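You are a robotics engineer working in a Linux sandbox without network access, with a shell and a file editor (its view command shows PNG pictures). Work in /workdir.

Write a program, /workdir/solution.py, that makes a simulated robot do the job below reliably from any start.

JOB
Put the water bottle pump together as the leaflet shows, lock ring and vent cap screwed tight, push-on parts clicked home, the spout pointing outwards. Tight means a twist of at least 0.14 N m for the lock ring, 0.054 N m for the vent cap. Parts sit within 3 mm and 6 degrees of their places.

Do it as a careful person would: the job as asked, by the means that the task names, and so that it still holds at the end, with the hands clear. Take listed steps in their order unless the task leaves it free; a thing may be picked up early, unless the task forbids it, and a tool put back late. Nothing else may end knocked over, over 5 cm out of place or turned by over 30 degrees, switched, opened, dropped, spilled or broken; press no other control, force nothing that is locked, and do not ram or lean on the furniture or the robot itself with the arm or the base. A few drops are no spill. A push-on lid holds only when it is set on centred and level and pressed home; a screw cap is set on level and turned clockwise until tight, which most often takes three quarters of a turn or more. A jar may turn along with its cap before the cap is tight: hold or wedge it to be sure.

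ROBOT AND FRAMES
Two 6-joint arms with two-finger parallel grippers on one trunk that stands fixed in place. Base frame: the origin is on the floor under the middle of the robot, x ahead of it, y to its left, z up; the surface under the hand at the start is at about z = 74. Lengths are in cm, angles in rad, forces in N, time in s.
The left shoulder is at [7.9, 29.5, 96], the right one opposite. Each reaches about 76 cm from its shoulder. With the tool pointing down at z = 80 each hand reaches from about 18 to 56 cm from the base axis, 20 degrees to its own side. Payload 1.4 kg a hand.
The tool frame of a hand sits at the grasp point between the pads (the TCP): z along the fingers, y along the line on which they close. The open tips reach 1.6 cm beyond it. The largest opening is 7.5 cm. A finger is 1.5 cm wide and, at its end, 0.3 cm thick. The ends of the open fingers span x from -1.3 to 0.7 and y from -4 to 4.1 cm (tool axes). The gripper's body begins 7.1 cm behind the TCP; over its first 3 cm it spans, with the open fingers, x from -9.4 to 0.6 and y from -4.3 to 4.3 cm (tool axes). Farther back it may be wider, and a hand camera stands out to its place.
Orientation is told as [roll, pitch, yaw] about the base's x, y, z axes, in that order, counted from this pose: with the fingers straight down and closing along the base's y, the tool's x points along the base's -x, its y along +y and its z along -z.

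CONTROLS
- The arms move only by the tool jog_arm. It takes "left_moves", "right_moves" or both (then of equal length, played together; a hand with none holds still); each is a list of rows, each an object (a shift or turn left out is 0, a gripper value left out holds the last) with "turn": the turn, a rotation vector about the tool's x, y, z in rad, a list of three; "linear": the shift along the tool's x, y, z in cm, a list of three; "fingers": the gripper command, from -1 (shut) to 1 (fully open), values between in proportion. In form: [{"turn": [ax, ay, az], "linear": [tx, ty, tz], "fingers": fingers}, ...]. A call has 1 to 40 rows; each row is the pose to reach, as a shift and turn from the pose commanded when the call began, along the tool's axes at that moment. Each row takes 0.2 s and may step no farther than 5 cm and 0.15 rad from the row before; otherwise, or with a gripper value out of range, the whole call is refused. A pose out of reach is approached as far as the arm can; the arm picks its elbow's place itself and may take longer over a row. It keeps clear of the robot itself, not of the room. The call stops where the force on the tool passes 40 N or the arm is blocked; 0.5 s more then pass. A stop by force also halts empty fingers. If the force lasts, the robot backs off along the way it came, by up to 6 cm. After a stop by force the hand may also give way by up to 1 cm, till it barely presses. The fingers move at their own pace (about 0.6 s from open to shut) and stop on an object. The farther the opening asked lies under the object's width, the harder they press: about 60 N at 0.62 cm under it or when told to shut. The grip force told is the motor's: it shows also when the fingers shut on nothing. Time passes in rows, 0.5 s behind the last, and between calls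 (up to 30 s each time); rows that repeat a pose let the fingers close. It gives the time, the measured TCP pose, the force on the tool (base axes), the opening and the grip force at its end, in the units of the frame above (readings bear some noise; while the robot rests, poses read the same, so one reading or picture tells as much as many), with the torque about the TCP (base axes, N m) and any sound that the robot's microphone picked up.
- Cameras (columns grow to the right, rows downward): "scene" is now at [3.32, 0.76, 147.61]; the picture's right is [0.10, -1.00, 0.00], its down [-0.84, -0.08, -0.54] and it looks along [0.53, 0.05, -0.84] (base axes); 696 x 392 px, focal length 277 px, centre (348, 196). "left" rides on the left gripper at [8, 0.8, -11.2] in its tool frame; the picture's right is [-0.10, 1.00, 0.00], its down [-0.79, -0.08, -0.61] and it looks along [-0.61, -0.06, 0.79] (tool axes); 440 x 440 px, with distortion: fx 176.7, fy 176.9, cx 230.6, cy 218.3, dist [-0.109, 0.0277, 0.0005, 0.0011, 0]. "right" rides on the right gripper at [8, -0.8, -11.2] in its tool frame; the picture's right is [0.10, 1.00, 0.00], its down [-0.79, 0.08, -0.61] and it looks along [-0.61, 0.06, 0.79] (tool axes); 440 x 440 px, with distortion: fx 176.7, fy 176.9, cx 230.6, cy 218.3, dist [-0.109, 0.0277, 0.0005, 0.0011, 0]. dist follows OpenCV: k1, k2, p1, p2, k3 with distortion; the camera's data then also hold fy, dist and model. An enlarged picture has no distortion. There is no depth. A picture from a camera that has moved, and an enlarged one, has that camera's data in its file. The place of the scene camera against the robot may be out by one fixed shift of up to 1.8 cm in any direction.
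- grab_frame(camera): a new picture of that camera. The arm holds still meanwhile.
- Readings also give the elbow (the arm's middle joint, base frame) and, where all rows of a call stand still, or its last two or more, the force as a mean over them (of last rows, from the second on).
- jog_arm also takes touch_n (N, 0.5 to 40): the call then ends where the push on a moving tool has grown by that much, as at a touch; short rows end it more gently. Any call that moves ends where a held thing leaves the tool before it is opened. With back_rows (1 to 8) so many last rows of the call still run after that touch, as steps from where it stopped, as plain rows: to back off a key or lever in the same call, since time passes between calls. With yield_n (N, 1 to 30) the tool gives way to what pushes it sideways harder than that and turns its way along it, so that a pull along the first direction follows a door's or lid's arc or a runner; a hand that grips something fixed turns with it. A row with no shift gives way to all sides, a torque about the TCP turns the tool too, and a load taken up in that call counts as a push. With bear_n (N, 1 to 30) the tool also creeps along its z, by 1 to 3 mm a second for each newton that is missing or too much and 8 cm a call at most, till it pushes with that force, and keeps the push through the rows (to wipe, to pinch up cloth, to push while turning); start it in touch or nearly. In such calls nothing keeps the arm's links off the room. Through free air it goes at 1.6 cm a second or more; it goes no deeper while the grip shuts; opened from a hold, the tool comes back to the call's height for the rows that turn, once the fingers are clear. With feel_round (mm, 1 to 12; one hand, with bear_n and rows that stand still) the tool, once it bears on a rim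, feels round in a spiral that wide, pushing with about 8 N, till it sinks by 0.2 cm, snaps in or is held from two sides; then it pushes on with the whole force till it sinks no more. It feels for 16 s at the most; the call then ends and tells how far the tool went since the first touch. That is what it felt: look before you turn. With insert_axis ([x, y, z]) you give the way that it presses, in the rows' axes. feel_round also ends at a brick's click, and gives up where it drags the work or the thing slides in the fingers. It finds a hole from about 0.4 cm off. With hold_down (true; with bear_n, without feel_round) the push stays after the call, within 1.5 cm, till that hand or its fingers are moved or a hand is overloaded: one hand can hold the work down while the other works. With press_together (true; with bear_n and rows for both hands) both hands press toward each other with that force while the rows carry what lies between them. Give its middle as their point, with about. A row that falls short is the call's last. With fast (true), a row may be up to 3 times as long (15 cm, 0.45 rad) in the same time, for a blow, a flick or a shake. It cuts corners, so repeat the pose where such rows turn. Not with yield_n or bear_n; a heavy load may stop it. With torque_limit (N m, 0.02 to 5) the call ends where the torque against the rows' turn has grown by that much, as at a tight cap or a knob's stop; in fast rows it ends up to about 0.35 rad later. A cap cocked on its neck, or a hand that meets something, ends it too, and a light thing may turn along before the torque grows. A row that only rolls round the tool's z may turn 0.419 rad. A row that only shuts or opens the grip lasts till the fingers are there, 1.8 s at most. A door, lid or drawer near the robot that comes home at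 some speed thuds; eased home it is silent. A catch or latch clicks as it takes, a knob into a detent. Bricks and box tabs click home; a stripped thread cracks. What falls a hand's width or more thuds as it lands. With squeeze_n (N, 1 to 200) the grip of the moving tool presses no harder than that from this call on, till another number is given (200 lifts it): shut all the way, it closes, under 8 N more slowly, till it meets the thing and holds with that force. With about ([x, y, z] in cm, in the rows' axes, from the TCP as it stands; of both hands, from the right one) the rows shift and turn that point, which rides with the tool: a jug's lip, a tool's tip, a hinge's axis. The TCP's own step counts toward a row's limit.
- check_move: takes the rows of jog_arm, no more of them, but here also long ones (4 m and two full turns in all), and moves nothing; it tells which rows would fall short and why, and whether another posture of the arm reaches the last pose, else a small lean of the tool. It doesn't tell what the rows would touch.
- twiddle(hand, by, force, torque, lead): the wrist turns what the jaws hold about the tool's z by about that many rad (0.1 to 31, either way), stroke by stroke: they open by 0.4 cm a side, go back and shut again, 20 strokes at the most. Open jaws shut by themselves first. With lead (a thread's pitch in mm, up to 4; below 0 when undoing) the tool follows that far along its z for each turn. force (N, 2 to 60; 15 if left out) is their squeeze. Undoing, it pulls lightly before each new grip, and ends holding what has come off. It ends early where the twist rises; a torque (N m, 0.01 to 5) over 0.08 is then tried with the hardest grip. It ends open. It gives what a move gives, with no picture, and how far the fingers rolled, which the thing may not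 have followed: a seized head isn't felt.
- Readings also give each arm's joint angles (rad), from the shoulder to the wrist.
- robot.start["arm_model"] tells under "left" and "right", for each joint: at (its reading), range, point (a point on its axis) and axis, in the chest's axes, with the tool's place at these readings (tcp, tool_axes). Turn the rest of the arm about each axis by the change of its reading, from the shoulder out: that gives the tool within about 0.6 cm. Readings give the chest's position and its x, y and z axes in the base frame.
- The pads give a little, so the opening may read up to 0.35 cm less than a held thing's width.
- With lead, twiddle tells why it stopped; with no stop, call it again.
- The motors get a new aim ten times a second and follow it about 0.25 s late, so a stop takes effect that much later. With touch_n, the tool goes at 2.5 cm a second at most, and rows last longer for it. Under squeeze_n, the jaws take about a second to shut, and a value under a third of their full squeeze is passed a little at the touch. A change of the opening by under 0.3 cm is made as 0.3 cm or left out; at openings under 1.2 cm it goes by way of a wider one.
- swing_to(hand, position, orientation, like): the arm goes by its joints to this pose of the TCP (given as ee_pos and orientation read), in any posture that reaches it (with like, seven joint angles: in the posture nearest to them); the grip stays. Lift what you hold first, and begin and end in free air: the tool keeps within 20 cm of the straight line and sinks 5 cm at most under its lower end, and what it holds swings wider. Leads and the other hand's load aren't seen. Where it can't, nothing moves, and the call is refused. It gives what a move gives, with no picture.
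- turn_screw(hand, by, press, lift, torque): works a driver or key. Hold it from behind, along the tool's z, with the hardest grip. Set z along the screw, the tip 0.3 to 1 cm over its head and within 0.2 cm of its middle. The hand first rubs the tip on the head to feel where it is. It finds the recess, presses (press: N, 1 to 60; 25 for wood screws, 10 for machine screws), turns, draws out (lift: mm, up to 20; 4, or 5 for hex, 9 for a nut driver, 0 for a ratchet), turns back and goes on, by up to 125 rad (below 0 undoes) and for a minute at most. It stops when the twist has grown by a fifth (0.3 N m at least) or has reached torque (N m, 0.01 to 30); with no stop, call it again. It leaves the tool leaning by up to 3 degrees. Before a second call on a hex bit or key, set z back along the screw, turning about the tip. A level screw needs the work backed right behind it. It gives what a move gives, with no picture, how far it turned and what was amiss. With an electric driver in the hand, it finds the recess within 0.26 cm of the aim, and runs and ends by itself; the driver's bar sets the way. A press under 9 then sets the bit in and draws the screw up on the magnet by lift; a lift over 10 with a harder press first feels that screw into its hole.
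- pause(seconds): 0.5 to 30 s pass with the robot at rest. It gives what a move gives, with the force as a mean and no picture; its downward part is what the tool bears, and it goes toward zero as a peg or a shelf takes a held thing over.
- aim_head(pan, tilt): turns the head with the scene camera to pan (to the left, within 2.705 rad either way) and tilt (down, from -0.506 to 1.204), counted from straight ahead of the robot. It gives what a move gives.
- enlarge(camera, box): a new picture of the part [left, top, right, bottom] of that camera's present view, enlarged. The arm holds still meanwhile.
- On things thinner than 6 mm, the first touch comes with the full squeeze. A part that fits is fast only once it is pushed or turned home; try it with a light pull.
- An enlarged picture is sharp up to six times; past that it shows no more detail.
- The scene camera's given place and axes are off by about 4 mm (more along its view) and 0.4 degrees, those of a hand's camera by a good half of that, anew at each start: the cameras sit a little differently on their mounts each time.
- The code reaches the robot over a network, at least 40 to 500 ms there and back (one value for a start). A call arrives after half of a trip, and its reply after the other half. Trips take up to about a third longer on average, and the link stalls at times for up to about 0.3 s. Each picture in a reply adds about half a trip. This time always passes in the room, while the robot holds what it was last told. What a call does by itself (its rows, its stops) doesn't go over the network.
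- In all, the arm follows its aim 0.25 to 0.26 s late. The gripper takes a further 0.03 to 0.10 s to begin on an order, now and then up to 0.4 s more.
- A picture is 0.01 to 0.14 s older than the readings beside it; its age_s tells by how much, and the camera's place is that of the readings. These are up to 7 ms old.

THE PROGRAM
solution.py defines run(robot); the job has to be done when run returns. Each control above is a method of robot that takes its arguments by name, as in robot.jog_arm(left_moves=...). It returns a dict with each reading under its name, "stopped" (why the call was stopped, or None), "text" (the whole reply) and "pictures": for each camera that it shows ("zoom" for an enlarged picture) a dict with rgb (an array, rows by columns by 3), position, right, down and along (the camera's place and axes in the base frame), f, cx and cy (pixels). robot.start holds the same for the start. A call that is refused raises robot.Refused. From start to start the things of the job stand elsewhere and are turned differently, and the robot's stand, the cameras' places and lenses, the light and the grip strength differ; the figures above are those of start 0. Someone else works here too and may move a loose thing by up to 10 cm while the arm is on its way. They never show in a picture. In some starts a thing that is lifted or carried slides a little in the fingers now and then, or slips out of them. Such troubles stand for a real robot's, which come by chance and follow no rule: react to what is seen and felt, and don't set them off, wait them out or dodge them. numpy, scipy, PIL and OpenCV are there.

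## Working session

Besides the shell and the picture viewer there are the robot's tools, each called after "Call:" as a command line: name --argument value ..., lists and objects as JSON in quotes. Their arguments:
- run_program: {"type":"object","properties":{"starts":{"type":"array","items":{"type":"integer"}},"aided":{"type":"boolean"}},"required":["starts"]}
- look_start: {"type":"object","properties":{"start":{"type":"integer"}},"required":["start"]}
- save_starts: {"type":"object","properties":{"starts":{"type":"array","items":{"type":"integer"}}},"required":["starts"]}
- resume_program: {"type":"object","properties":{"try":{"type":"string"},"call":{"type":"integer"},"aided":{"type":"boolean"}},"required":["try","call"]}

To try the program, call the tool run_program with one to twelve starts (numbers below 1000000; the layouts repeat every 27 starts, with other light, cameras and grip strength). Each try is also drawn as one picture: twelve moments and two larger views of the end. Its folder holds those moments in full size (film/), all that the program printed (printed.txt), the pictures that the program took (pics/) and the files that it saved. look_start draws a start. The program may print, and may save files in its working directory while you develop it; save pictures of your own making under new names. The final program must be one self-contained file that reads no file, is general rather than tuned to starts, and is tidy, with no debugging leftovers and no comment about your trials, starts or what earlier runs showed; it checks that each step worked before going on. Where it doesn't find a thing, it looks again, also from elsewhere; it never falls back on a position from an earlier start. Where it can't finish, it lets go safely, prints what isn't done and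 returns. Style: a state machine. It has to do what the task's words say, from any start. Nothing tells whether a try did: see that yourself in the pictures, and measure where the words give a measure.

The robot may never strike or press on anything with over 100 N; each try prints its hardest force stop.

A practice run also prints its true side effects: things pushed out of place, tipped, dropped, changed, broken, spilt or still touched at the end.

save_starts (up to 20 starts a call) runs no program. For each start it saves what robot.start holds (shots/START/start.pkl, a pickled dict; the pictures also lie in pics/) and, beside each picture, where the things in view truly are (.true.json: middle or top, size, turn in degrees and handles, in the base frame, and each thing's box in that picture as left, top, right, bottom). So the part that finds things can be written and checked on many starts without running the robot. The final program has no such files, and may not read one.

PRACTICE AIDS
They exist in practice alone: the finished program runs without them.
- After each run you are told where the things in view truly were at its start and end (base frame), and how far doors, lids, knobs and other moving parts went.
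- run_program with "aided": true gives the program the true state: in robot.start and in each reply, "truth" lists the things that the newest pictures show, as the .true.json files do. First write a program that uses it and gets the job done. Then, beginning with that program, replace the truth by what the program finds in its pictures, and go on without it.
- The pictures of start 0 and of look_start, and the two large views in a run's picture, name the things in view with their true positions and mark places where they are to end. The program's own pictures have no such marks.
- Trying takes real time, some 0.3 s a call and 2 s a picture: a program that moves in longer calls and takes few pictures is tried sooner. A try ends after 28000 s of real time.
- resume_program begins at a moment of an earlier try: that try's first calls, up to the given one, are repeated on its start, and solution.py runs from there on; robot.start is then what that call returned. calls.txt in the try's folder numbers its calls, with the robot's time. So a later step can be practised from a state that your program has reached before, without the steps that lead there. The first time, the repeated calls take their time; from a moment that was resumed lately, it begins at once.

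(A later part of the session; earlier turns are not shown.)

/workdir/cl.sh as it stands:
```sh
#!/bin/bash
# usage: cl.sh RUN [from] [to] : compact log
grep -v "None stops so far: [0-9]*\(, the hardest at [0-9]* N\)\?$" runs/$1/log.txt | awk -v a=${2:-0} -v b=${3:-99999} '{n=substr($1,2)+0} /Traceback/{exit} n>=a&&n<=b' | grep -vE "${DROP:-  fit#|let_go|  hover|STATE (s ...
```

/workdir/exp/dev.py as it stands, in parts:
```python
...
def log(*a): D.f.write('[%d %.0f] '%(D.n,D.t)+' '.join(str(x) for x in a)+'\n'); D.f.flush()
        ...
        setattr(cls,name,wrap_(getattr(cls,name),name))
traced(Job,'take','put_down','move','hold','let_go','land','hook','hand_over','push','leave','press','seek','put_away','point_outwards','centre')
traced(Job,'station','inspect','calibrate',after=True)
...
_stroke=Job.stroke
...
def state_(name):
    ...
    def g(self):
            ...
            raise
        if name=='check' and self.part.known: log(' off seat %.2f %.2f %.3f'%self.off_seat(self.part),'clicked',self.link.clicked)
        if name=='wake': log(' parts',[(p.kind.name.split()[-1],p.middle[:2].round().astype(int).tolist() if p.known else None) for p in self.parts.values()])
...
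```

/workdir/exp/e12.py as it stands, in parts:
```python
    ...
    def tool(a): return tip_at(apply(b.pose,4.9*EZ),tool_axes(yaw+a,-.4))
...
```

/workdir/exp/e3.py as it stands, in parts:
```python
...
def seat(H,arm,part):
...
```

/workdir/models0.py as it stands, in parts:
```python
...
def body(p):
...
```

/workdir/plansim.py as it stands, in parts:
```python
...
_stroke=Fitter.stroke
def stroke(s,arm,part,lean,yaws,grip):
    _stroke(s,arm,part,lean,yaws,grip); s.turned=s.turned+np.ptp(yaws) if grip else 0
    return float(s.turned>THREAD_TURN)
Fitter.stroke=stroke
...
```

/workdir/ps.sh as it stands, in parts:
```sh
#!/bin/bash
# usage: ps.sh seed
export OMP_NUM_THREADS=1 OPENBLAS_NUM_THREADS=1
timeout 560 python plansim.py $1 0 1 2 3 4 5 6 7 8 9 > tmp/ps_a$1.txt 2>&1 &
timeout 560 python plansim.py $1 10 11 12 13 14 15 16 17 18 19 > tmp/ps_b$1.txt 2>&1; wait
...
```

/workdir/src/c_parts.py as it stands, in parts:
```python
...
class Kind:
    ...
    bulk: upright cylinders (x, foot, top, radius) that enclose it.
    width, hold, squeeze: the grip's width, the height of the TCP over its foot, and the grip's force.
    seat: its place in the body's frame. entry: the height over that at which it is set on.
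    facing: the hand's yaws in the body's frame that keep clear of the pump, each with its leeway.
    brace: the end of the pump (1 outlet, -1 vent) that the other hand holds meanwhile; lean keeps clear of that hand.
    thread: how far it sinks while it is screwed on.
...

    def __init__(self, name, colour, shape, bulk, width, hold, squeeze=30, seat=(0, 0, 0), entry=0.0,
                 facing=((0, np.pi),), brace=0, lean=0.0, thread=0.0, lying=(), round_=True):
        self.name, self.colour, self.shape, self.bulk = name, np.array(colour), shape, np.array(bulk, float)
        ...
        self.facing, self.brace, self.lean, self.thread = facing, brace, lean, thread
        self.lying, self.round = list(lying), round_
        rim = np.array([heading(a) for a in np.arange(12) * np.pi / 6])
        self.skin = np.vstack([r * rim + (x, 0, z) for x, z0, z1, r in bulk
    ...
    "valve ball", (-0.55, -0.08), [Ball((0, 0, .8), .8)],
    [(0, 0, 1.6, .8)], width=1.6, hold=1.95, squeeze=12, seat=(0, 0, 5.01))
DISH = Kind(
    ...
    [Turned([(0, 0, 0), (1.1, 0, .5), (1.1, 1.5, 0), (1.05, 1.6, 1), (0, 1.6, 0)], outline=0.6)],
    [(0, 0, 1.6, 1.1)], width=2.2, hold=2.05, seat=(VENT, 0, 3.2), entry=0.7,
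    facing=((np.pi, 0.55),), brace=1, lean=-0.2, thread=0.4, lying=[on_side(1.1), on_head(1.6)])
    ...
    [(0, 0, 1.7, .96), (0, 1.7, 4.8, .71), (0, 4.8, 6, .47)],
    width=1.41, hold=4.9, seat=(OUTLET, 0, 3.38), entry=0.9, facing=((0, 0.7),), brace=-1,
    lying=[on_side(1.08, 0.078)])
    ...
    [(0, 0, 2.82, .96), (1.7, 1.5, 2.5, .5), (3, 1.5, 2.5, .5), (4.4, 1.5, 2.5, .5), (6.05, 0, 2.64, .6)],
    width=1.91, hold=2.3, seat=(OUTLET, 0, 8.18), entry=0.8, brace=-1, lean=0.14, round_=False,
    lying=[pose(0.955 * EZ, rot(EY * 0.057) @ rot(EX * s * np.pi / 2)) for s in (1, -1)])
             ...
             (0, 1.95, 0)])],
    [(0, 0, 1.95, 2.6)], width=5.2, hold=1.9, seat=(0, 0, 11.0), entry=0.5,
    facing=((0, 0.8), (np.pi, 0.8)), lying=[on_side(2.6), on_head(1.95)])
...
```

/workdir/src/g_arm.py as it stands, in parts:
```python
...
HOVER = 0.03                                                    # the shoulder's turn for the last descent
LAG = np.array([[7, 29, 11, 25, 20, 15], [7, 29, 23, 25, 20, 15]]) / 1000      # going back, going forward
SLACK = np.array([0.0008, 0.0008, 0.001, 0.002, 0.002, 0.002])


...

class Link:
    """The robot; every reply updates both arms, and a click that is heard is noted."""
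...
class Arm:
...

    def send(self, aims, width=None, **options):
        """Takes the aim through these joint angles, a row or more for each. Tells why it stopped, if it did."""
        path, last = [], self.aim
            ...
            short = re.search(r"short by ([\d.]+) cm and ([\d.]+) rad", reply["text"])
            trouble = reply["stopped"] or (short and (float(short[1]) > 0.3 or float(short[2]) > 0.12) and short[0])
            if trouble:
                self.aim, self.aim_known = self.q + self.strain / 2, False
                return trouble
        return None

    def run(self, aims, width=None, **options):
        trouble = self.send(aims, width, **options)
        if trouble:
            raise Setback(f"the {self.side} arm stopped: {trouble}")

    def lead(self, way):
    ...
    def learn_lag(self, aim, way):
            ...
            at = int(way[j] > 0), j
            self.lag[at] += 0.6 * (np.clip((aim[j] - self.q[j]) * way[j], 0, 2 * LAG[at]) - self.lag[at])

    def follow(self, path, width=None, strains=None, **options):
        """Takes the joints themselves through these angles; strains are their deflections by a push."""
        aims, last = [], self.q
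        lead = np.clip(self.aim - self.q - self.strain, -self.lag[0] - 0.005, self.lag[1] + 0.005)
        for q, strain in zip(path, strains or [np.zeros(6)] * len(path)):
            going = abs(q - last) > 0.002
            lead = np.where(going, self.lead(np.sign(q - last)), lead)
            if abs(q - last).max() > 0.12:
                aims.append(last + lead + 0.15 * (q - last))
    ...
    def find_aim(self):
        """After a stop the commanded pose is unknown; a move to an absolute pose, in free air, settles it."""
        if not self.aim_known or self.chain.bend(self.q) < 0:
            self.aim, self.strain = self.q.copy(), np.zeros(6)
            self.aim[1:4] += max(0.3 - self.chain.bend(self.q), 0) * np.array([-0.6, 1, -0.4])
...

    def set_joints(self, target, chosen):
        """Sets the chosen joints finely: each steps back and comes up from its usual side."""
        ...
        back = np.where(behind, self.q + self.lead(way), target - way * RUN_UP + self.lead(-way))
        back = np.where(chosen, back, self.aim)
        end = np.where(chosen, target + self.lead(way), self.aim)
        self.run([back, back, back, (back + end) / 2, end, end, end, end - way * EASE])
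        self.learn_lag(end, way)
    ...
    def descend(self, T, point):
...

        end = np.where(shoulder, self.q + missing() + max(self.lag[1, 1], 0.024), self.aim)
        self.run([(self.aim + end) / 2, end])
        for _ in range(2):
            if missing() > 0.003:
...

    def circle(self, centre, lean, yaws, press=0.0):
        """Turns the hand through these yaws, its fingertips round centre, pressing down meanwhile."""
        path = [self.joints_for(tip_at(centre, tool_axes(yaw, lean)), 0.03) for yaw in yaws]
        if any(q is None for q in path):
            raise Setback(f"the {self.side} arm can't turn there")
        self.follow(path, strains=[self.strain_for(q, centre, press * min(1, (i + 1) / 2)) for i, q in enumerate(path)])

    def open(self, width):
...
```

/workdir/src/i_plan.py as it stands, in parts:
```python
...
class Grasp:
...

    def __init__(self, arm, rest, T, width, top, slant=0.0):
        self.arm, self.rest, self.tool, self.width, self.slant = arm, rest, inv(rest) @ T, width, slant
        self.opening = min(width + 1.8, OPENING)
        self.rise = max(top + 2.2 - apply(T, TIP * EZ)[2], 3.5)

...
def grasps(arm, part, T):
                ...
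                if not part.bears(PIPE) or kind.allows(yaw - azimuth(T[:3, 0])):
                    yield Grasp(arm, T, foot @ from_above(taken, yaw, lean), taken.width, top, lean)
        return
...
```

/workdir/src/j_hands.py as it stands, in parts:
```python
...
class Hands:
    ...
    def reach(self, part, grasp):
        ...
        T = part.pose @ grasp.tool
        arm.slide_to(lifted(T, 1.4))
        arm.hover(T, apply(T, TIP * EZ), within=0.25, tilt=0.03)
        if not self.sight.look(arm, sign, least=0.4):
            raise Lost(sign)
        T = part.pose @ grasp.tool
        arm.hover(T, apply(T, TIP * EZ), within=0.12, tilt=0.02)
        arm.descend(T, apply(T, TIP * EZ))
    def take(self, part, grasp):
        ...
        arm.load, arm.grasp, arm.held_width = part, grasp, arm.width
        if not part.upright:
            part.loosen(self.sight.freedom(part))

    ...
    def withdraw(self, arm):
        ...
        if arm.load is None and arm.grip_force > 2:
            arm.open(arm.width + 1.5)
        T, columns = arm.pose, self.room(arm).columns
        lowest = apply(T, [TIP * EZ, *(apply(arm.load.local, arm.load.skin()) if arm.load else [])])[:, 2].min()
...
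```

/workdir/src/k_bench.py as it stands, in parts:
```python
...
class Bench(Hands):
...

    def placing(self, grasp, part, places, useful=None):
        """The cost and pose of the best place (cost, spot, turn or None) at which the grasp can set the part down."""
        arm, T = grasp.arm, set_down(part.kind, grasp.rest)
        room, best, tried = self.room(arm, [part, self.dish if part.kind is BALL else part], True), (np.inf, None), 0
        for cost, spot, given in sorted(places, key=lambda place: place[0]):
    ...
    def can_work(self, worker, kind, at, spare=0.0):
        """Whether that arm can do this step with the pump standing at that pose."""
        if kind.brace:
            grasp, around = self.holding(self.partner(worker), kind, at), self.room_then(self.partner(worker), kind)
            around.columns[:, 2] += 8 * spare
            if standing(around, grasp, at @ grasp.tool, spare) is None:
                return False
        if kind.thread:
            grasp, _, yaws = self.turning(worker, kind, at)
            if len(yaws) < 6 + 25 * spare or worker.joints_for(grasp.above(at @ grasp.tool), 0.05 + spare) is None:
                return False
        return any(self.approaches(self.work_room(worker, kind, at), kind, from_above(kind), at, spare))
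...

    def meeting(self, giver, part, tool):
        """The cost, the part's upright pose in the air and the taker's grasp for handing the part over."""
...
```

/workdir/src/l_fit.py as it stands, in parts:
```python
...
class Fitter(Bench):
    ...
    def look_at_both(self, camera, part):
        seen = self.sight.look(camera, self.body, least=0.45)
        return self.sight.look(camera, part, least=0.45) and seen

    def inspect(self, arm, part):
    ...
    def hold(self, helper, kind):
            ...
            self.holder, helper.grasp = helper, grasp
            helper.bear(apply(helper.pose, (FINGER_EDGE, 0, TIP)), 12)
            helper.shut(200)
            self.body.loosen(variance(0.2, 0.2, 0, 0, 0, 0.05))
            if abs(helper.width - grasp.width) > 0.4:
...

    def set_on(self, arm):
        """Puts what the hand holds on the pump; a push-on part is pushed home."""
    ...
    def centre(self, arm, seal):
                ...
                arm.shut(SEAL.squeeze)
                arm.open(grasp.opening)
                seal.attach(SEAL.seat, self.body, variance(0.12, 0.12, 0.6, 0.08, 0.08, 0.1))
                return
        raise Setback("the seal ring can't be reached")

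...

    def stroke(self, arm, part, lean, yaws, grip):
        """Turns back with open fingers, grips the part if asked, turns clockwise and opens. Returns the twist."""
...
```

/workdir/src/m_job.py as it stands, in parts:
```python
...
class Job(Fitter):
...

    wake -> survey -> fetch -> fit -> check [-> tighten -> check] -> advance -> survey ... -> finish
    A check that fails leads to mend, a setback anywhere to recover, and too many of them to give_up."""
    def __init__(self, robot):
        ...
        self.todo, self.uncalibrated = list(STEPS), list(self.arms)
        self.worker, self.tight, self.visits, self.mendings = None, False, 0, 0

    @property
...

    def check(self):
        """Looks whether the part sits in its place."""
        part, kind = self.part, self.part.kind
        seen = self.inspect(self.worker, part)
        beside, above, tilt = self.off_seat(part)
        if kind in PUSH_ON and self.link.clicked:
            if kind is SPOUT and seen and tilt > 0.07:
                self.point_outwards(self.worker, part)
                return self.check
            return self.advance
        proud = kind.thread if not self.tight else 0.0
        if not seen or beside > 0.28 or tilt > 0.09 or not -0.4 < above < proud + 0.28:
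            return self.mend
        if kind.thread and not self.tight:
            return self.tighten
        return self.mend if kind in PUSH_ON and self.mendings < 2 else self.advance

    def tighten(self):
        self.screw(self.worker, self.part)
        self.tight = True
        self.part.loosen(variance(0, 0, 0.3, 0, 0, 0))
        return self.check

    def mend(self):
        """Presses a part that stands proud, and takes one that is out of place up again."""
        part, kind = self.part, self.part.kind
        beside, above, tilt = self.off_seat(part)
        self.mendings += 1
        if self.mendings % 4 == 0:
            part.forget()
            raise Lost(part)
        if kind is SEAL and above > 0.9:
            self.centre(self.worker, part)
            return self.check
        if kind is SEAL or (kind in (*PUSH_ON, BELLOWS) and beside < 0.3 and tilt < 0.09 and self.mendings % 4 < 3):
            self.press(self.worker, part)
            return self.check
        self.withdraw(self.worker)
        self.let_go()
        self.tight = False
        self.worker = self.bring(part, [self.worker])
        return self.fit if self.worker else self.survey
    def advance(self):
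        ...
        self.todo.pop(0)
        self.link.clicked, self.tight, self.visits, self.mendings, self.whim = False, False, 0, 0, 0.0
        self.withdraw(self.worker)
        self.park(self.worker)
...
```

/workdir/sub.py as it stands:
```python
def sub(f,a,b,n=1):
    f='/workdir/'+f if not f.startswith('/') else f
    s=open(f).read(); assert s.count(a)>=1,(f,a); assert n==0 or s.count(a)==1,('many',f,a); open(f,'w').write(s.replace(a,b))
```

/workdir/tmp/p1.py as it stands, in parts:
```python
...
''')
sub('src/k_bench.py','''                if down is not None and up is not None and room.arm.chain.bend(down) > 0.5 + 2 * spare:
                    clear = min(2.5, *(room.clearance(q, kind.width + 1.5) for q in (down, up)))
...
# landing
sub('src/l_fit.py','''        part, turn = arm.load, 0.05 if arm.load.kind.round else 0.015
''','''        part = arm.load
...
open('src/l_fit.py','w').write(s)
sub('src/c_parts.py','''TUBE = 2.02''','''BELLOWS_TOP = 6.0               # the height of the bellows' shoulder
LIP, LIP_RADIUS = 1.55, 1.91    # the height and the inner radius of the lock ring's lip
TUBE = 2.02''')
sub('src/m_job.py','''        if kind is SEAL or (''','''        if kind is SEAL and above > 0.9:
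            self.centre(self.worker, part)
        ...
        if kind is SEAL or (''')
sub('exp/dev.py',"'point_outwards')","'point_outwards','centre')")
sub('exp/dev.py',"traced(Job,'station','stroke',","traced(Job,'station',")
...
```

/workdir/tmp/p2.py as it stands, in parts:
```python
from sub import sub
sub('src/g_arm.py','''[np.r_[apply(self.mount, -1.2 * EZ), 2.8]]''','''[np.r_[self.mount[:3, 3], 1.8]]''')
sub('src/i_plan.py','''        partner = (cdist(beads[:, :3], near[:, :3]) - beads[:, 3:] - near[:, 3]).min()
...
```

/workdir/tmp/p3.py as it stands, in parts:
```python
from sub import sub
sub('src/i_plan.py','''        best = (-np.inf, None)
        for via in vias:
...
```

```bash
cd /workdir && DROP='xxx' W=200 ./cl.sh 035_start5 385 403; python tmp/t8.py 035_start5 394 406 0
```

```text
388 leave right
389 STATE check lock ring
390 fit#196 r pump body 0.75 388 [ 0.07 -0.04 -0.08] [ 0.6 -0.2  0. ]
391 fit#197 r lock ring 0.80 351 [-0.01 -0.05  0.02] [-0.6  0.6  0. ]
393 fit#198 r pump body 0.72 453 [-0.04 -0.08  0.07] [0.4 0.2 0.2]
394 fit#199 r lock ring 0.81 284 [ 0.01 -0.04  0.2 ] [-0.1  0.2  0. ]
394 inspect right lock ring -> True
394 off seat 0.03 0.94 0.015 clicked False
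394 STATE tighten lock ring
395 hold left lock ring
397 fit#200 l pump body 0.76 391 [ 0.1  -0.11  0.39] [-0.7 -0.2  0.1]
399 hover l 1 calls; miss [ 0.03 -0.02 -0.01] [ 0.2  0.3 -0.5] up 33 lag [  4  30 -21 -10  16   9]
400 fit#201 l pump body 0.71 262 [-0.06  0.2  -0.  ] [-0.1  0.1 -0.5]
400 hover l 0 calls; miss [0.02 0.07 0.02] [ 0.1  0.2 -0.6] up 34 lag [  4  30 -21 -10  16   9]
401 descend [ 0.01 -0.15  0.08 -0.32 -0.38  0.48] F [ -6.   7.   5.  -1.   9. -14.]
403 REPLY jog_arm stopped in row 1 (left hand): the force on the tool passed its limit at 40 N ();  stops so far: 1, the hardest at 40 N | stopped in row 1 (left hand): the force on the tool passed it
403 TROUBLE Setback('the left arm stopped: stopped in row 1 (left hand): the force on the tool passed its limit at 40 N (); ') run < shut < hold < screw < tighten
403 STATE recover lock ring
403 let_go
395 jog_a aim [-0.357 -0.179  1.773  1.225  1.594  0.015] lag [ -2 -13   9   9  16   8] z 102.7 w 7.49 [2. 1. 1.] 
396 jog_a aim [ 0.793  0.542  1.941 -0.046  1.275 -0.267] lag [ -7  27   2 -30 -25 -21] z 82.7 w 3.60 [1. 0. 4.] 
398 jog_a aim [ 0.824  0.791  1.799 -0.203  1.337 -0.208] lag [  5  31 -27 -30  15  12] z 76.3 w 3.60 [-4.  6.  3.] 
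399 jog_a aim [ 0.824  0.791  1.799 -0.248  1.337 -0.208] lag [  4  30 -21 -10  16   9] z 77.3 w 3.60 [-4.  5.  3.] 
401 jog_a aim [ 0.824  0.826  1.799 -0.248  1.337 -0.208] lag [  4  33 -21  -6  17   9] z 75.7 w 3.60 [-6.  7.  5.] 
402 jog_a aim [ 0.82   0.899  1.865 -0.098  1.347 -0.217] lag [ -2 100  45 135  27  -2] z 75.5 w 3.60 [-2.  5. 18.] 
403 jog_a aim [ 0.82   0.899  1.865 -0.098  1.347 -0.217] lag [  0 105  48 137  37  -7] z 75.9 w 1.73 [ 1. -0. -1.] stopped in row 1 (left hand): the force on the tool passed its limit at 40 N (the readings are from after the stop); the commanded pose is now the measured one
404 jog_a aim [ 0.82   0.831  1.84  -0.158  1.323 -0.21 ] lag [ 2 37 23 78 19  0] z 75.9 w 3.55 [-1.  1.  1.] 
405 jog_a aim [ 0.818  0.794  1.818 -0.236  1.304 -0.21 ] lag [-2  4 -1 53 -4 -2] z 76.7 w 3.55 [ 1. -0. -4.] 
406 jog_a aim [ 0.787  0.462  1.96  -0.08   1.274 -0.242] lag [ -5  12 -13 141  -1 -14] z 87.3 w 3.55 [ 5. -7. -3.] 
```

```bash
cd /workdir && cp -r src tmp/src_035 && cat > tmp/e1.py <<'E'
from sub import sub
# ---- arm
f='src/g_arm.py'
sub(f,'''LAG = np.array([[7, 29, 11, 25, 20, 15], [7, 29, 23, 25, 20, 15]]) / 1000      # going back, going forward
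''','''LAG = np.array([[7, 29, 11, 25, 20, 15], [7, 29, 23, 25, 20, 15]]) / 1000      # going back, going forward
MOST_LAG = np.array([15, 60, 45, 55, 50, 65]) / 1000
''')
sub(f,'''class Link:''','''class Blocked(Setback):
    """An arm has met something."""


class Link:''')
sub(f,'''    def send(self, aims, width=None, **options):
        """Takes the aim through these joint angles, a row or more for each. Tells why it stopped, if it did."""''',
'''    def run(self, aims, width=None, **options):
        """Takes the aim through these joint angles, a row or more for each."""''')
sub(f,'''            trouble = reply["stopped"] or (short and (float(short[1]) > 0.3 or float(short[2]) > 0.12) and short[0])
            if trouble:
                self.aim, self.aim_known = self.q + self.strain / 2, False
                return trouble
        return None

    def run(self, aims, width=None, **options):
        trouble = self.send(aims, width, **options)
        if trouble:
            raise Setback(f"the {self.side} arm stopped: {trouble}")
''','''            self.aim_known &= not (reply["stopped"] or short)
            if reply["stopped"] or (short and (float(short[1]) > 0.3 or float(short[2]) > 0.12)):
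                self.aim, self.strain = self.q.copy(), np.zeros(6)
                if reply["stopped"]:
                    raise Blocked(f"the {self.side} arm {reply['stopped']}")
                raise Setback(f"the {self.side} arm fell {short[0]}")
''')
sub(f,'''np.clip((aim[j] - self.q[j]) * way[j], 0, 2 * LAG[at]) - self.lag[at])''','''np.clip((aim[j] - self.q[j]) * way[j], LAG[at] / 3, MOST_LAG[j]) - self.lag[at])''')
sub(f,'''        aims, last = [], self.q
''','''        aims, last, mark = [], self.q, self.q
''')
sub(f,'''            going = abs(q - last) > 0.002
            lead = np.where(going, self.lead(np.sign(q - last)), lead)
''','''            going = abs(q - mark) > 0.002
            lead, mark = np.where(going, self.lead(np.sign(q - mark)), lead), np.where(going, q, mark)
''')
sub(f,'''        """After a stop the commanded pose is unknown; a move to an absolute pose, in free air, settles it."""
        if not self.aim_known or self.chain.bend(self.q) < 0:
''','''        """After a stop the commanded pose is in doubt; a move to an absolute pose, in free air, settles it."""
        if not self.aim_known or self.chain.bend(self.q) < 0 or (abs(self.aim - self.q) > MOST_LAG + 0.02).any():
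''')
sub(f,'''    def set_joints(self, target, chosen):''','''    def eased(self):
        """The aim, taken back so far that no joint is about to slip."""
        return self.q + np.clip(self.aim - self.q, EASE - LAG[0] - (0, 0, 0.003, 0, 0, 0), LAG[1] - EASE)

    def set_joints(self, target, chosen):''')
sub(f,'''        back = np.where(chosen, back, self.aim)
        end = np.where(chosen, target + self.lead(way), self.aim)
''','''        back = np.where(chosen, back, self.eased())
        end = np.where(chosen, target + self.lead(way), self.eased())
''')
sub(f,'''max(self.lag[1, 1], 0.024), self.aim)
        self.run([(self.aim + end) / 2, end])
''','''max(self.lag[1, 1], 0.024), self.eased())
        self.run([self.eased(), (self.eased() + end) / 2, end])
''')
sub(f,'''    def circle(self, centre, lean, yaws, press=0.0):
        """Turns the hand through these yaws, its fingertips round centre, pressing down meanwhile."""
        path = [self.joints_for(tip_at(centre, tool_axes(yaw, lean)), 0.03) for yaw in yaws]
        if any(q is None for q in path):
            raise Setback(f"the {self.side} arm can't turn there")
        self.follow(path, strains=[self.strain_for(q, centre, press * min(1, (i + 1) / 2)) for i, q in enumerate(path)])
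''','''    def circle(self, centre, lean, yaw, press=0.0):
        """Turns the hand slowly to this yaw, its fingertips round centre, pressing down meanwhile, and lets it settle."""
        turn = wrap(yaw - tool_yaw(self.pose))
        yaws = np.linspace(yaw - turn, yaw, 2 + int(abs(turn) / 0.05))[1:]
        path = [self.joints_for(tip_at(centre, tool_axes(y, lean)), 0.03) for y in (*yaws, yaw, yaw)]
        if any(q is None for q in path):
            raise Setback(f"the {self.side} arm can't turn there")
        self.follow(path, strains=[self.strain_for(q, centre, press * min(1, (i + 1) / 2)) for i, q in enumerate(path)])
''')
# ---- parts
f='src/c_parts.py'
sub(f,'''    width, hold, squeeze: the grip's width, the height of the TCP over its foot, and the grip's force.
    seat: its place in the body's frame. entry: the height over that at which it is set on.
''','''    width, hold, squeeze: the grip's width, the height of the TCP over its foot, and the grip's force.
    play: how much wider the fingers open to go round it.
    seat: its place in the body's frame. entry: the height over that at which it first engages.
''')
sub(f,'''squeeze=30, seat=(0, 0, 0), entry=0.0,
''','''squeeze=30, play=1.8, seat=(0, 0, 0), entry=0.0,
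''')
sub(f,'''        self.lying, self.round = list(lying), round_
''','''        self.play, self.lying, self.round = play, list(lying), round_
''')
sub(f,'width=1.6, hold=1.95, squeeze=12, seat','width=1.6, hold=2.05, squeeze=12, play=1.2, seat')
sub(f,'seat=(VENT, 0, 3.2), entry=0.7,','seat=(VENT, 0, 3.2), entry=1.0,')
sub(f,'seat=(OUTLET, 0, 3.38), entry=0.9,','seat=(OUTLET, 0, 3.38), entry=1.25,')
sub(f,'seat=(OUTLET, 0, 8.18), entry=0.8,','seat=(OUTLET, 0, 8.18), entry=1.05,')
sub(f,'seat=(0, 0, 11.0), entry=0.5,','seat=(0, 0, 11.0), entry=0.85,')
# ---- plan
f='src/i_plan.py'
sub(f,'''    def __init__(self, arm, rest, T, width, top, slant=0.0):''','''    def __init__(self, arm, rest, T, width, top, slant=0.0, play=1.8):''')
sub(f,'min(width + 1.8, OPENING)\n        self.rise','min(width + play, OPENING)\n        self.rise')
sub(f,'taken.width, top, lean)','taken.width, top, lean, taken.play)')
# ---- hands
f='src/j_hands.py'
sub(f,'''            arm.open(grasp.opening)
            raise Lost(part)
        if part.upright and part.kind.round:
''','''            if isinstance(part.parent, Part):
                part.forget()
            raise Lost(part)
        lengthwise = abs(local[2, 2]) > 0.6
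        if lengthwise and part.kind.round and local[2, 2] * part.pose[2, 2] < -0.5:
''')
sub(f,'''        lengthwise = abs(local[2, 2]) > 0.6
        if lengthwise and part.kind.round and local[2, 2] * part.pose[2, 2] < -0.5:
''','''        standing_up = abs(part.pose[2, 2]) > 0.8
        if standing_up and part.kind.round:
''')
sub(f,'''        if not part.upright:
            part.loosen(self.sight.freedom(part))''','''        if not standing_up:
            part.loosen(self.sight.freedom(part))''')
sub(f,'''            arm.open(arm.width + 1.5)
''','''            arm.open(arm.width + 1.2)
''')
sub(f,'''        arm.slide_to(lifted(T, 1.4))
        arm.hover(T, place[:3, 3], within=0.3, tilt=0.025, turn=0.05)
        arm.descend(T, place[:3, 3])
        self.check_load(arm)
        self.release(arm, 1.8)
''','''        with contextlib.suppress(Blocked):      # it has come to stand on something
            arm.slide_to(lifted(T, 1.4))
            arm.hover(T, place[:3, 3], within=0.3, tilt=0.025, turn=0.05)
            arm.descend(T, place[:3, 3])
        self.check_load(arm)
        self.release(arm, part.kind.play)
''')
# ---- bench
f='src/k_bench.py'
sub(f,'''    def placing(self, grasp, part, places, useful=None):
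        """The cost and pose of the best place (cost, spot, turn or None) at which the grasp can set the part down."""
        arm, T = grasp.arm, set_down(part.kind, grasp.rest)
''','''    def placing(self, grasp, part, places, useful=None, T=None):
        """The cost and pose of the best place (cost, spot, turn or None) at which the grasp can set the part down.

        The turn counts from T, by default the way in which the part rested."""
        arm, T = grasp.arm, set_down(part.kind, grasp.rest) if T is None else T
''')
s=open('/workdir/'+f).read(); i=s.index('    def meeting(')
s=s[:i]+'''    def meeting(self, giver, part, tool, spare=0.0):
        """The cost, the part's nearly upright pose in the air and the taker's grasp for handing the part over."""
        kind, taker, best = part.kind, self.partner(giver), (np.inf, None, None)
        if tool[0 if kind is SPOUT else 2, 0] > -0.6 - 4 * spare:       # the giver's hand has to be right side up
            return None
        hand = from_above(kind) if kind is SPOUT else from_above(kind, azimuth(tool[:3, 2]))
        grasp = Grasp(taker, pose(TABLE * EZ), pose(TABLE * EZ) @ hand, kind.width, TABLE + kind.height)
        rooms = [self.room(arm, [part], alone=True) for arm in (giver, taker)]
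        for tilt, z, lead in itertools.product((0.22, 0.35, 0.5), (84, 88, 91, 81), (0, 0.35, -0.35, 0.7, -0.7)):
            for x, y in itertools.product((36, 42, 31, 47, 26), (6, 13, 0, 19, -6, -12)):
                spot = np.array([x, taker.sign * y, z])
                yaw = azimuth(spot - giver.chain.points[0]) + lead
                T = pose(spot, rot(tilt * heading(yaw + np.pi / 2)) @ rot((yaw - azimuth(tool[:3, 2])) * EZ))
                q, back = (giver.joints_for(T @ tool @ pose(-d * EZ), 0.12 + spare) for d in (0, 5))
                if q is not None and back is not None and taker.joints_for(T @ hand, 0.12 + spare) is not None:
                    clear = min(rooms[0].clearance(j, 4.0, apply(inv(tool), kind.skin)) for j in (q, back))
                    if clear > 1.8 + 10 * spare and standing(rooms[1], grasp, T @ hand, 0.03 + spare) is not None:
                        cost = 3 * tilt + abs(z - 84) / 8 + abs(lead) / 2 + abs(taker.joints_for(T @ hand)[5]) / 2
                        best = min(best, (cost, T, grasp), key=lambda b: b[0])
            if best[1] is not None:
                return best[0], best[1:]
        return None

    def hand_over(self, giver):
        """Turns what the hand holds upright, and lets the other hand take it from above."""
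        part = giver.load
        self.sight.look(giver, part)
        plan = self.meeting(giver, part, inv(part.local))
        if plan is None:
            raise Setback(f"the {part.kind.name} can't be handed over as it is held")
        T, grasp = plan[1]
        self.travel(giver, giver.joints_for(T @ inv(part.local)))
        if not self.sight.look(giver, part) | self.sight.look(self.sight.head, part):
            raise Setback(f"the {part.kind.name} can't be seen in the hand")
        self.take(part, grasp)
        self.release(giver, 1.6)
        giver.slide_to(giver.pose @ pose(-5 * EZ))
        self.check_load(grasp.arm)
        self.park(giver)

    def tipping(self, grasp, part):
        """The cost and pose for setting a part down, with the hand leant the other way, so that it tips upwards."""
        T = grasp.rest @ grasp.tool
        for lean in (-0.78, -0.65, -0.5) if grasp.slant > 0.7 and abs(T[2, 1]) < 0.1 else ():
            hand = pose(R=tool_axes(tool_yaw(T), lean))
            tipped = hand @ inv(grasp.tool)
            if tipped[2, 2] > grasp.rest[2, 2] + 0.6:
                lowest = min(apply(tipped, part.kind.skin)[:, 2].min(), -tip_at(0 * EZ, hand[:3, :3])[2, 3] - 0.1)
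                places = [(*place, None) for place in self.staging(part, grasp.arm)]
                found = self.placing(grasp, part, places, T=lifted(tipped, TABLE - lowest))
                if found is not None:
                    return found
        return None

    def bring(self, part, workers):
        """Gets the part into the hand of one of these arms, which it returns, or else goes a step towards that."""
        kind, at = part.kind, self.body.pose
        rooms = {arm: self.work_room(arm, kind, at) for arm in (self.arms if kind is BALL else workers)}

        @per_grasp
        def fitting(grasp):
            if grasp.arm in rooms and grasp.slant < (1.0 if kind is BALL else 0.25):
                return min(self.approaches(rooms[grasp.arm], kind, grasp.tool, at), key=lambda a: a[0], default=None)
            return None

        @per_grasp
        def passing(grasp):
            plan = self.meeting(grasp.arm, part, grasp.tool, spare=0.05)
            return plan and (plan[0] + 3 * (self.partner(grasp.arm) not in workers), plan[1])

        long = kind in (PIPE, SPOUT)
        cost = fitting if part.upright else passing if long else per_grasp(lambda grasp: self.tipping(grasp, part))
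        grasp, plan = self.choose_grasp(part, cost)
        if grasp is None:
            targets = self.targets(part, part.pose, workers if part.upright else self.arms, cost)
            if not self.move(part, *targets) and not self.move(part, self.midway(part)):
                raise Setback(f"no way to bring the {kind.name}")
            return None
        self.pick(part, grasp)
        arm = grasp.arm
        if cost is fitting:
            return arm
        if cost is passing:
            self.hand_over(arm)
            arm = self.partner(arm)
            if arm in workers:
                return arm
            found = self.placing(arm.grasp, part, *self.targets(part, arm.grasp.rest, workers, fitting))
            plan = (found or self.placing(arm.grasp, part, self.midway(part)) or (None, None))[1]
        if plan is None:
            raise Setback(f"nowhere to put the {kind.name}")
        self.put_down(arm, plan)
        return None

    def targets(self, part, rest, takers, cost):
        """Places for a part that rests so, and a test of whether one of these arms finds a useful grasp there."""
        kind, places, tested = part.kind, [], {}
        rooms = [self.room(arm, [part], alone=True) for arm in takers]
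        standing_up = abs(rest[2, 2]) > 0.9
        plain = kind.round and standing_up

        def useful(T):
            key = (*T[:2, 3].round(), *(() if plain else T[:2, :3].round(1).flat))
            if key not in tested:
                tested[key] = any((standing(room, grasp, T @ grasp.tool, 0.05) or 0) > 1.2 and cost(grasp) is not None
                                  for room in rooms for grasp in grasps(room.arm, part, T))
            return tested[key]

        axis = azimuth(rest[:3, 0 if kind is SPOUT else 2]) + np.pi * (kind is SPOUT and standing_up or kind not in (PIPE, SPOUT))
        for arm in takers:
            for effort, spot in self.staging(part, arm):
                ahead = azimuth(spot - arm.chain.points[0])
                places += [(effort, spot, None)] if plain else [
                    (effort + abs(t) / 2, spot, ahead + t - axis) for t in (0, 0.7, -0.7, 1.3, -1.3)]
        return places, useful


def per_grasp(cost):
    """Remembers a cost that depends only on the arm and on how it holds the part."""
    known = {}

    def remembered(grasp):
        key = (grasp.arm, *grasp.tool[:3].round(1).flat)
        if key not in known:
            known[key] = cost(grasp)
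        return known[key]
    return remembered
'''
open('/workdir/'+f,'w').write(s)
# ---- fit
f='src/l_fit.py'
sub(f,'''            helper.bear(apply(helper.pose, (FINGER_EDGE, 0, TIP)), 12)
            helper.shut(200)
''','''            tips = apply(helper.pose, (FINGER_EDGE, 0, TIP))
            helper.bear(tips, 5)
            helper.shut(200)
            helper.bear(tips, 12)
''')
sub(f,'''    def set_on(self, arm):''','''    def engage(self, arm, place):
        """Lands the held part on its peg, again and again until it sinks onto it."""
        kind = arm.load.kind
        for _ in range(4):
            self.land(arm, lambda: lifted(self.body.pose @ place, kind.entry))
            self.lower(arm, place, kind.entry - 0.6)
            if self.off_seat(arm.load)[1] < kind.entry - 0.25 or kind is CAGE:
                return
            arm.slide_to(lifted(arm.pose, 2.0))
        raise Setback(f"the {kind.name} doesn't go onto its peg")

    def set_on(self, arm):''')
sub(f,'''        else:
            if kind.brace:
                self.hold(self.partner(arm), kind)
            self.land(arm, lambda: lifted(self.body.pose @ place, kind.entry))
        if kind is BELLOWS:
            self.lower(arm, place, 0.0)
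        if kind in (*PUSH_ON, CAP):
            self.lower(arm, place, kind.entry - 0.4)
''','''        elif kind in (*PUSH_ON, CAP):
            if kind.brace:
                self.hold(self.partner(arm), kind)
            self.engage(arm, place)
        else:
            self.land(arm, lambda: lifted(self.body.pose @ place, kind.entry))
        if kind is BELLOWS:
            self.lower(arm, place, 0.0)
''')
s=open('/workdir/'+f).read(); i=s.index('    def stroke(')
s=s[:i]+'''    def stroke(self, arm, part, lean, first, last, grip):
        """Turns to the first yaw, grips the part if asked, turns to the last yaw and opens. Returns the twist."""
        centre = part.pose[:3, 3] + (part.kind.hold - TIP) * EZ
        arm.circle(centre, lean, first)
        if grip:
            arm.shut(SLIPPING_GRIP)
            if abs(arm.width - part.kind.width) > 0.4:
                raise Setback(f"the fingers miss the {part.kind.name}")
        start = tool_yaw(arm.pose)
        arm.circle(centre, lean, last, 3.0 * grip)
        twist = abs(arm.q - arm.aim)[5] * STIFFNESS[5] / 100
        self.turned += grip * wrap(start - tool_yaw(arm.pose))
        arm.relax(min(part.kind.width + part.kind.play, OPENING))
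        return twist

    def point_outwards(self, arm, spout):
        self.hold(self.partner(arm), SPOUT)
        self.reach(self.body, Grasp(arm, self.body.pose, spout.pose @ from_above(SPOUT), SPOUT.width, TABLE + PUMP_TOP))
        self.stroke(arm, spout, SPOUT.lean, tool_yaw(arm.pose), azimuth(-self.body.pose[:3, 0]), grip=True)
        spout.attach(SPOUT.seat, self.body, variance(0.05, 0.05, 0.05, 0.02, 0.02, 0.15))

    def screw(self, arm, part):
        """Turns the ring or cap down its thread. Tells if the twist showed, stroke after stroke, that it is tight."""
        kind = part.kind
        if self.holder is None:
            self.park(arm)
            self.hold(self.partner(arm), kind)
        grasp, lean, yaws = self.turning(arm, kind, self.body.pose)
        if len(yaws) < 4:
            raise Setback(f"no room to turn the {kind.name}")
        self.reach(self.body, grasp)
        twists = [self.stroke(arm, part, lean, yaws[0], yaws[-1], grip=False) for _ in range(2)]
        plenty, running = max(self.turned + 6, 1.7 * THREAD_TURN), 2 if kind is RING else 3
        while self.turned < plenty:
            twists.append(self.stroke(arm, part, lean, yaws[0], yaws[-1], grip=True))
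            part.local[2, 3] = kind.seat[2, 3] + kind.thread * max(1 - self.turned / THREAD_TURN, 0)
            if len(twists) > 4 and self.turned > THREAD_TURN:
                if min(twists[-running:]) > np.median(twists[:-running]) + 1.5 * TIGHT[kind]:
                    return True
        return False
'''
open('/workdir/'+f,'w').write(s)
sub(f,'''        seen = self.sight.look(camera, self.body, least=0.45)
        return self.sight.look(camera, part, least=0.45) and seen
''','''        return self.sight.look(camera, self.body, least=0.45) and self.sight.look(camera, part, least=0.45)
''')
# ---- job
f='src/m_job.py'
sub(f,'''    wake -> survey -> fetch -> fit -> check [-> tighten -> check] -> advance -> survey ... -> finish''',
'''    wake -> survey -> fetch -> fit -> check [-> tighten] -> advance -> survey ... -> finish''')
sub(f,'''        self.worker, self.tight, self.visits, self.mendings = None, False, 0, 0
''','''        self.worker, self.visits, self.mendings = None, 0, 0
''')
s=open('/workdir/'+f).read(); i=s.index('    def check('); j=s.index('    def mend(')
s=s[:i]+'''    def check(self):
        """Looks whether the part sits in its place."""
        part, kind = self.part, self.part.kind
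        seen = self.inspect(self.worker, part)
        beside, above, tilt = self.off_seat(part)
        if kind in PUSH_ON and self.link.clicked:
            if kind is SPOUT and seen and tilt > 0.07:
                self.point_outwards(self.worker, part)
                return self.check
            return self.advance
        if kind.thread and self.turned > 1:
            return self.tighten
        if not seen:
            part.forget()
            raise Lost(part)
        if beside > 0.28 or tilt > 0.09 or not -0.4 < above < kind.thread + 0.28:
            return self.mend
        if kind.thread:
            return self.tighten
        return self.mend if kind in PUSH_ON and self.mendings < 2 else self.advance

    def tighten(self):
        """Screws the part until it resists; without that sign, it has to look seated after plenty of turns."""
        part = self.part
        resisted = self.screw(self.worker, part)
        self.withdraw(self.worker)
        self.body.loosen(variance(0.4, 0.4, 0, 0, 0, 0.06))
        part.loosen(variance(0, 0, 0.3, 0, 0, 0))
        seen = self.look_at_both(self.worker, part)
        above = self.off_seat(part)[1] if seen else 0.0
        if above < 0.65 * part.kind.thread + 0.05 and (resisted or (seen and self.turned > 2 * THREAD_TURN)):
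            return self.advance
        if self.turned > 3.5 * THREAD_TURN:
            return self.give_up
        return self.tighten

'''+s[j:]
open('/workdir/'+f,'w').write(s)
sub(f,'''        self.tight = False
        self.worker = self.bring''','''        self.worker = self.bring''')
sub(f,'''        self.link.clicked, self.tight, self.visits, self.mendings, self.whim = False, False, 0, 0, 0.0
''','''        self.link.clicked, self.turned, self.visits, self.mendings, self.whim = False, 0.0, 0, 0, 0.0
''')
E
PYTHONPATH=. python tmp/e1.py; head -22 src/a_geometry.py
```

```text
import re

import cv2
import numpy as np
from scipy import ndimage
from scipy.spatial import ConvexHull
from scipy.spatial.distance import cdist
from scipy.spatial.transform import Rotation

# ---------------------------------------------------------------- geometry
# Lengths are in cm and angles in rad. A pose is a 4 x 4 matrix.

EX, EY, EZ = np.eye(3)
DOWN = np.diag([-1.0, 1.0, -1.0])      # tool axes with the fingers straight down
TABLE = 74.0


def norm(v):
    return float(np.sqrt(np.dot(v, v)))


def unit(v):
```

```bash
cd /workdir && cat > tmp/e2.py <<'E'
from sub import sub
sub('src/a_geometry.py','import re\n','import contextlib\nimport itertools\nimport re\n')
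sub('src/m_job.py','''        if self.turned > 3.5 * THREAD_TURN:
            return self.give_up
        return self.tighten
''','''        self.mendings += 1
        return self.tighten if self.mendings < 6 else self.give_up
''')
sub('exp/dev.py',"'point_outwards','centre')","'point_outwards','centre','engage')\n_lower=Job.lower\ndef lower_(self,arm,place,h):\n    _lower(self,arm,place,h); log(' lowered to %.2f: beside %.2f above %.2f tilt %.3f'%(h,*self.off_seat(arm.load)),'F',arm.wrench[:3].round())\nJob.lower=lower_\n_push=Job.push\ndef push_(self,arm,*a):\n    _push(self,arm,*a)\n    if arm.load: log(' pushed: beside %.2f above %.2f tilt %.3f'%self.off_seat(arm.load))\nJob.push=push_")
sub('exp/dev.py',"if name=='check' and self.part.known:","if name in('check','tighten') and self.part.known:")
sub('plansim.py','''def stroke(s,arm,part,lean,yaws,grip):
    _stroke(s,arm,part,lean,yaws,grip); s.turned=s.turned+np.ptp(yaws) if grip else 0
''','''def stroke(s,arm,part,lean,a,b,grip):
    t=s.turned; _stroke(s,arm,part,lean,a,b,grip); s.turned=t+6 if grip else 0
''')
E
PYTHONPATH=. python tmp/e2.py && ./mk.sh exp/dev.py && time ./ps.sh 0
```

```text
0 body(49,1) 9s FAIL: seal:L(0.8) ->(38,32,-98) seal:L | ball:L(0.4) | cage:L | body:R(0.4) ->(40,-26,86) bellows:L ->(34,-10,138) bellows:R | ring:R span0.8 span0.8 span0.8 span0.8 span0.8 span0.8 
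   !! Not done: lock ring, vent cap, riser pipe, spout, press top
1 body(45,-16) 8s FAIL: seal:L(0.6) ->(36,2,80) seal:R | ball:R(0.8) | cage:R | body:R ->(46,-18,95) bellows:L ->(38,6,-43) bellows:R | ring:L(0.4) ->(36,2,87) ring:R span0.8 span0.8 span0.8 span0.8 span0.8 span0.8 
   !! Not done: lock ring, vent cap, riser pipe, spout, press top
2 body(59,0) 9s FAIL: body:R(0.6) ->(40,-28,86) seal:L(0.4) ->(40,-6,-175) seal:R | ball:L ->(40,-6,-22) ball:R | cage:L ->(40,-4,-97) cage:R | bellows:L ->(40,-4,151) bellows:R | ring:L(0.6) ->(40,-6,-41) ring:R span0.9 span0.9 span0.9 span0.9 span0.9 span0.9 
   !! Not done: lock ring, vent cap, riser pipe, spout, press top
3 body(57,-11) 7s FAIL: body:R(0.8) ->(48,18,-96) seal:L | ball:L(0.2) | cage:L | bellows:L(0.2) | ring:L span0.8 span0.8 span0.8 span0.8 span0.8 span0.8 
   !! Not done: lock ring, vent cap, riser pipe, spout, press top
4 body(49,1) 8s FAIL: seal:L | body:R(0.4) ->(39,-26,86) ball:L ->(38,-4,-55) ball:R | cage:L(0.4) ->(38,-4,28) cage:R | bellows:L ->(38,-4,124) bellows:R | ring:L(0.4) ->(38,-4,-117) ring:R span0.8 span0.8 span0.8 span0.8 span0.8 span0.8 
   !! Not done: lock ring, vent cap, riser pipe, spout, press top
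5 body(42,-12) 15s FAIL: seal:L ->(36,-4,-39) seal:R | ball:R(0.8) | cage:R(0.8) ->(38,-34,18) cage:R | body:R ->(42,-22,90) bellows:L ->(38,-6,139) bellows:R | ring:L(0.8) ->(38,-6,-156) ring:R span0.8 span0.8 span0.8 span0.8 span0.8 span0.8 
   !! Not done: lock ring, vent cap, riser pipe, spout, press top
6 body(52,-11) 11s FAIL: seal:L(0.6) ->(38,-10,139) seal:R | ball:L(0.8) | cage:L ->(36,-8,140) cage:R | body:R ->(48,-15,98) bellows:R(0.8) ->(44,-34,-55) bellows:R | ring:R(0.8) ->(40,-34,-118) ring:R span0.8 span0.8 span0.8 span0.8 span0.8 span0.8 
   !! Not done: lock ring, vent cap, riser pipe, spout, press top
7 body(39,2) 13s FAIL: seal:L | ball:L | cage:L(0.8) ->(42,-20,-30) cage:R(0.2) | body:L ->(48,16,-98) bellows:R ->(34,0,2) bellows:L | ring:R(0.6) ->(34,0,4) ring:L span0.8 span0.8 span0.8 span0.8 span0.8 span0.8 
   !! Not done: lock ring, vent cap, riser pipe, spout, press top
8 body(39,26) 10s FAIL: seal:L | ball:L | cage:L | body:L ->(44,20,-92) bellows:L | ring:L(0.6) ->(38,36,-85) ring:L span0.8 span0.8 span0.8 span0.8 span0.8 span0.8 
   !! Not done: lock ring, vent cap, riser pipe, spout, press top
9 body(51,-16) 11s FAIL: seal:R(0.2) | ball:R | cage:L(0.6) ->(34,-8,52) cage:R(0.2) | body:R ->(41,-21,90) bellows:R(0.2) | ring:L ->(40,-4,-125) ring:R span0.8 span0.8 span0.8 span0.8 span0.8 span0.8 
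   !! Not done: lock ring, vent cap, riser pipe, spout, press top
10 body(34,-12) 11s FAIL: seal:L | ball:R(0.6) | cage:L(0.6) ->(32,10,-155) cage:R | body:R ->(40,-21,88) bellows:L ->(36,8,-54) bellows:R | ring:R span0.8 span0.8 span0.8 span0.8 span0.8 span0.8 
   !! Not done: lock ring, vent cap, riser pipe, spout, press top
11 body(34,-19) 12s FAIL: seal:R | ball:R(0.6) | cage:L ->(36,0,-140) cage:R | body:R ->(40,-22,88) bellows:L ->(36,-4,-126) bellows:R | ring:R span0.8 span0.8 span0.8 span0.8 span0.8 span0.8 
   !! Not done: lock ring, vent cap, riser pipe, spout, press top
12 body(37,-14) 13s FAIL: seal:R(0.6) ->(38,-36,-34) seal:R | ball:R(0.8) | cage:L(0.4) ->(38,4,78) cage:R | body:R ->(40,-22,88) bellows:R | ring:L ->(38,-2,-35) ring:R span0.8 span0.8 span0.8 span0.8 span0.8 span0.8 
   !! Not done: lock ring, vent cap, riser pipe, spout, press top
13 body(35,4) 1s FAIL: 
   !! fetch: no way to bring the seal ring
   !! Not done: seal ring, valve ball, valve cage, bellows, lock ring, vent cap, riser pipe, spout, press top
14 body(52,6) 10s FAIL: body:R(0.6) ->(40,-22,88) seal:L ->(40,-2,97) seal:R | ball:R(0.8) | cage:R | bellows:L(0.8) ->(34,0,69) bellows:R | ring:R span0.8 span0.8 span0.8 span0.8 span0.8 span0.8 
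   !! Not done: lock ring, vent cap, riser pipe, spout, press top
15 body(53,1) 7s FAIL: body:L(0.4) ->(40,28,-86) seal:R(0.6) ->(48,10,-69) seal:L | ball:L | cage:L | bellows:L(0.4) ->(50,10,-158) bellows:L | ring:L span0.9 span0.9 span0.9 span0.9 span0.9 span0.9 
   !! Not done: lock ring, vent cap, riser pipe, spout, press top
16 body(53,-15) 13s FAIL: seal:R | ball:R(0.4) | cage:R | body:R ->(48,-19,95) bellows:L ->(34,2,-56) bellows:R | ring:R span0.8 span0.8 span0.8 span0.8 span0.8 span0.8 
   !! Not done: lock ring, vent cap, riser pipe, spout, press top
17 body(46,30) 9s FAIL: seal:L | ball:L | cage:R(0.6) ->(32,-4,-130) cage:L | body:L ->(40,28,-86) bellows:L | ring:L(0.4) ->(46,12,-132) ring:L span0.9 span0.9 span0.9 span0.9 span0.9 span0.9 
   !! Not done: lock ring, vent cap, riser pipe, spout, press top
18 body(55,5) 6s FAIL: body:L(0.4) ->(38,24,-86) seal:L | ball:L | cage:L(0.8) ->(38,4,-41) cage:L | bellows:L(0.8) ->(52,34,115) bellows:L | ring:R(0.6) ->(48,6,118) ring:L span0.8 span0.8 span0.8 span0.8 span0.8 span0.8 
   !! Not done: lock ring, vent cap, riser pipe, spout, press top
19 body(51,0) 21s FAIL: body:R(0.4) ->(33,-10,-77) seal:R | ball:L | cage:R | body:R ->(48,-16,98) bellows:L ->(36,6,109) bellows:R | ring:L ->(36,4,-96) ring:R span0.8 span0.8 span0.8 span0.8 span0.8 span0.8 
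   !! Not done: lock ring, vent cap, riser pipe, spout, press top
real	1m45.948s
user	3m29.128s
sys	0m0.482s
```

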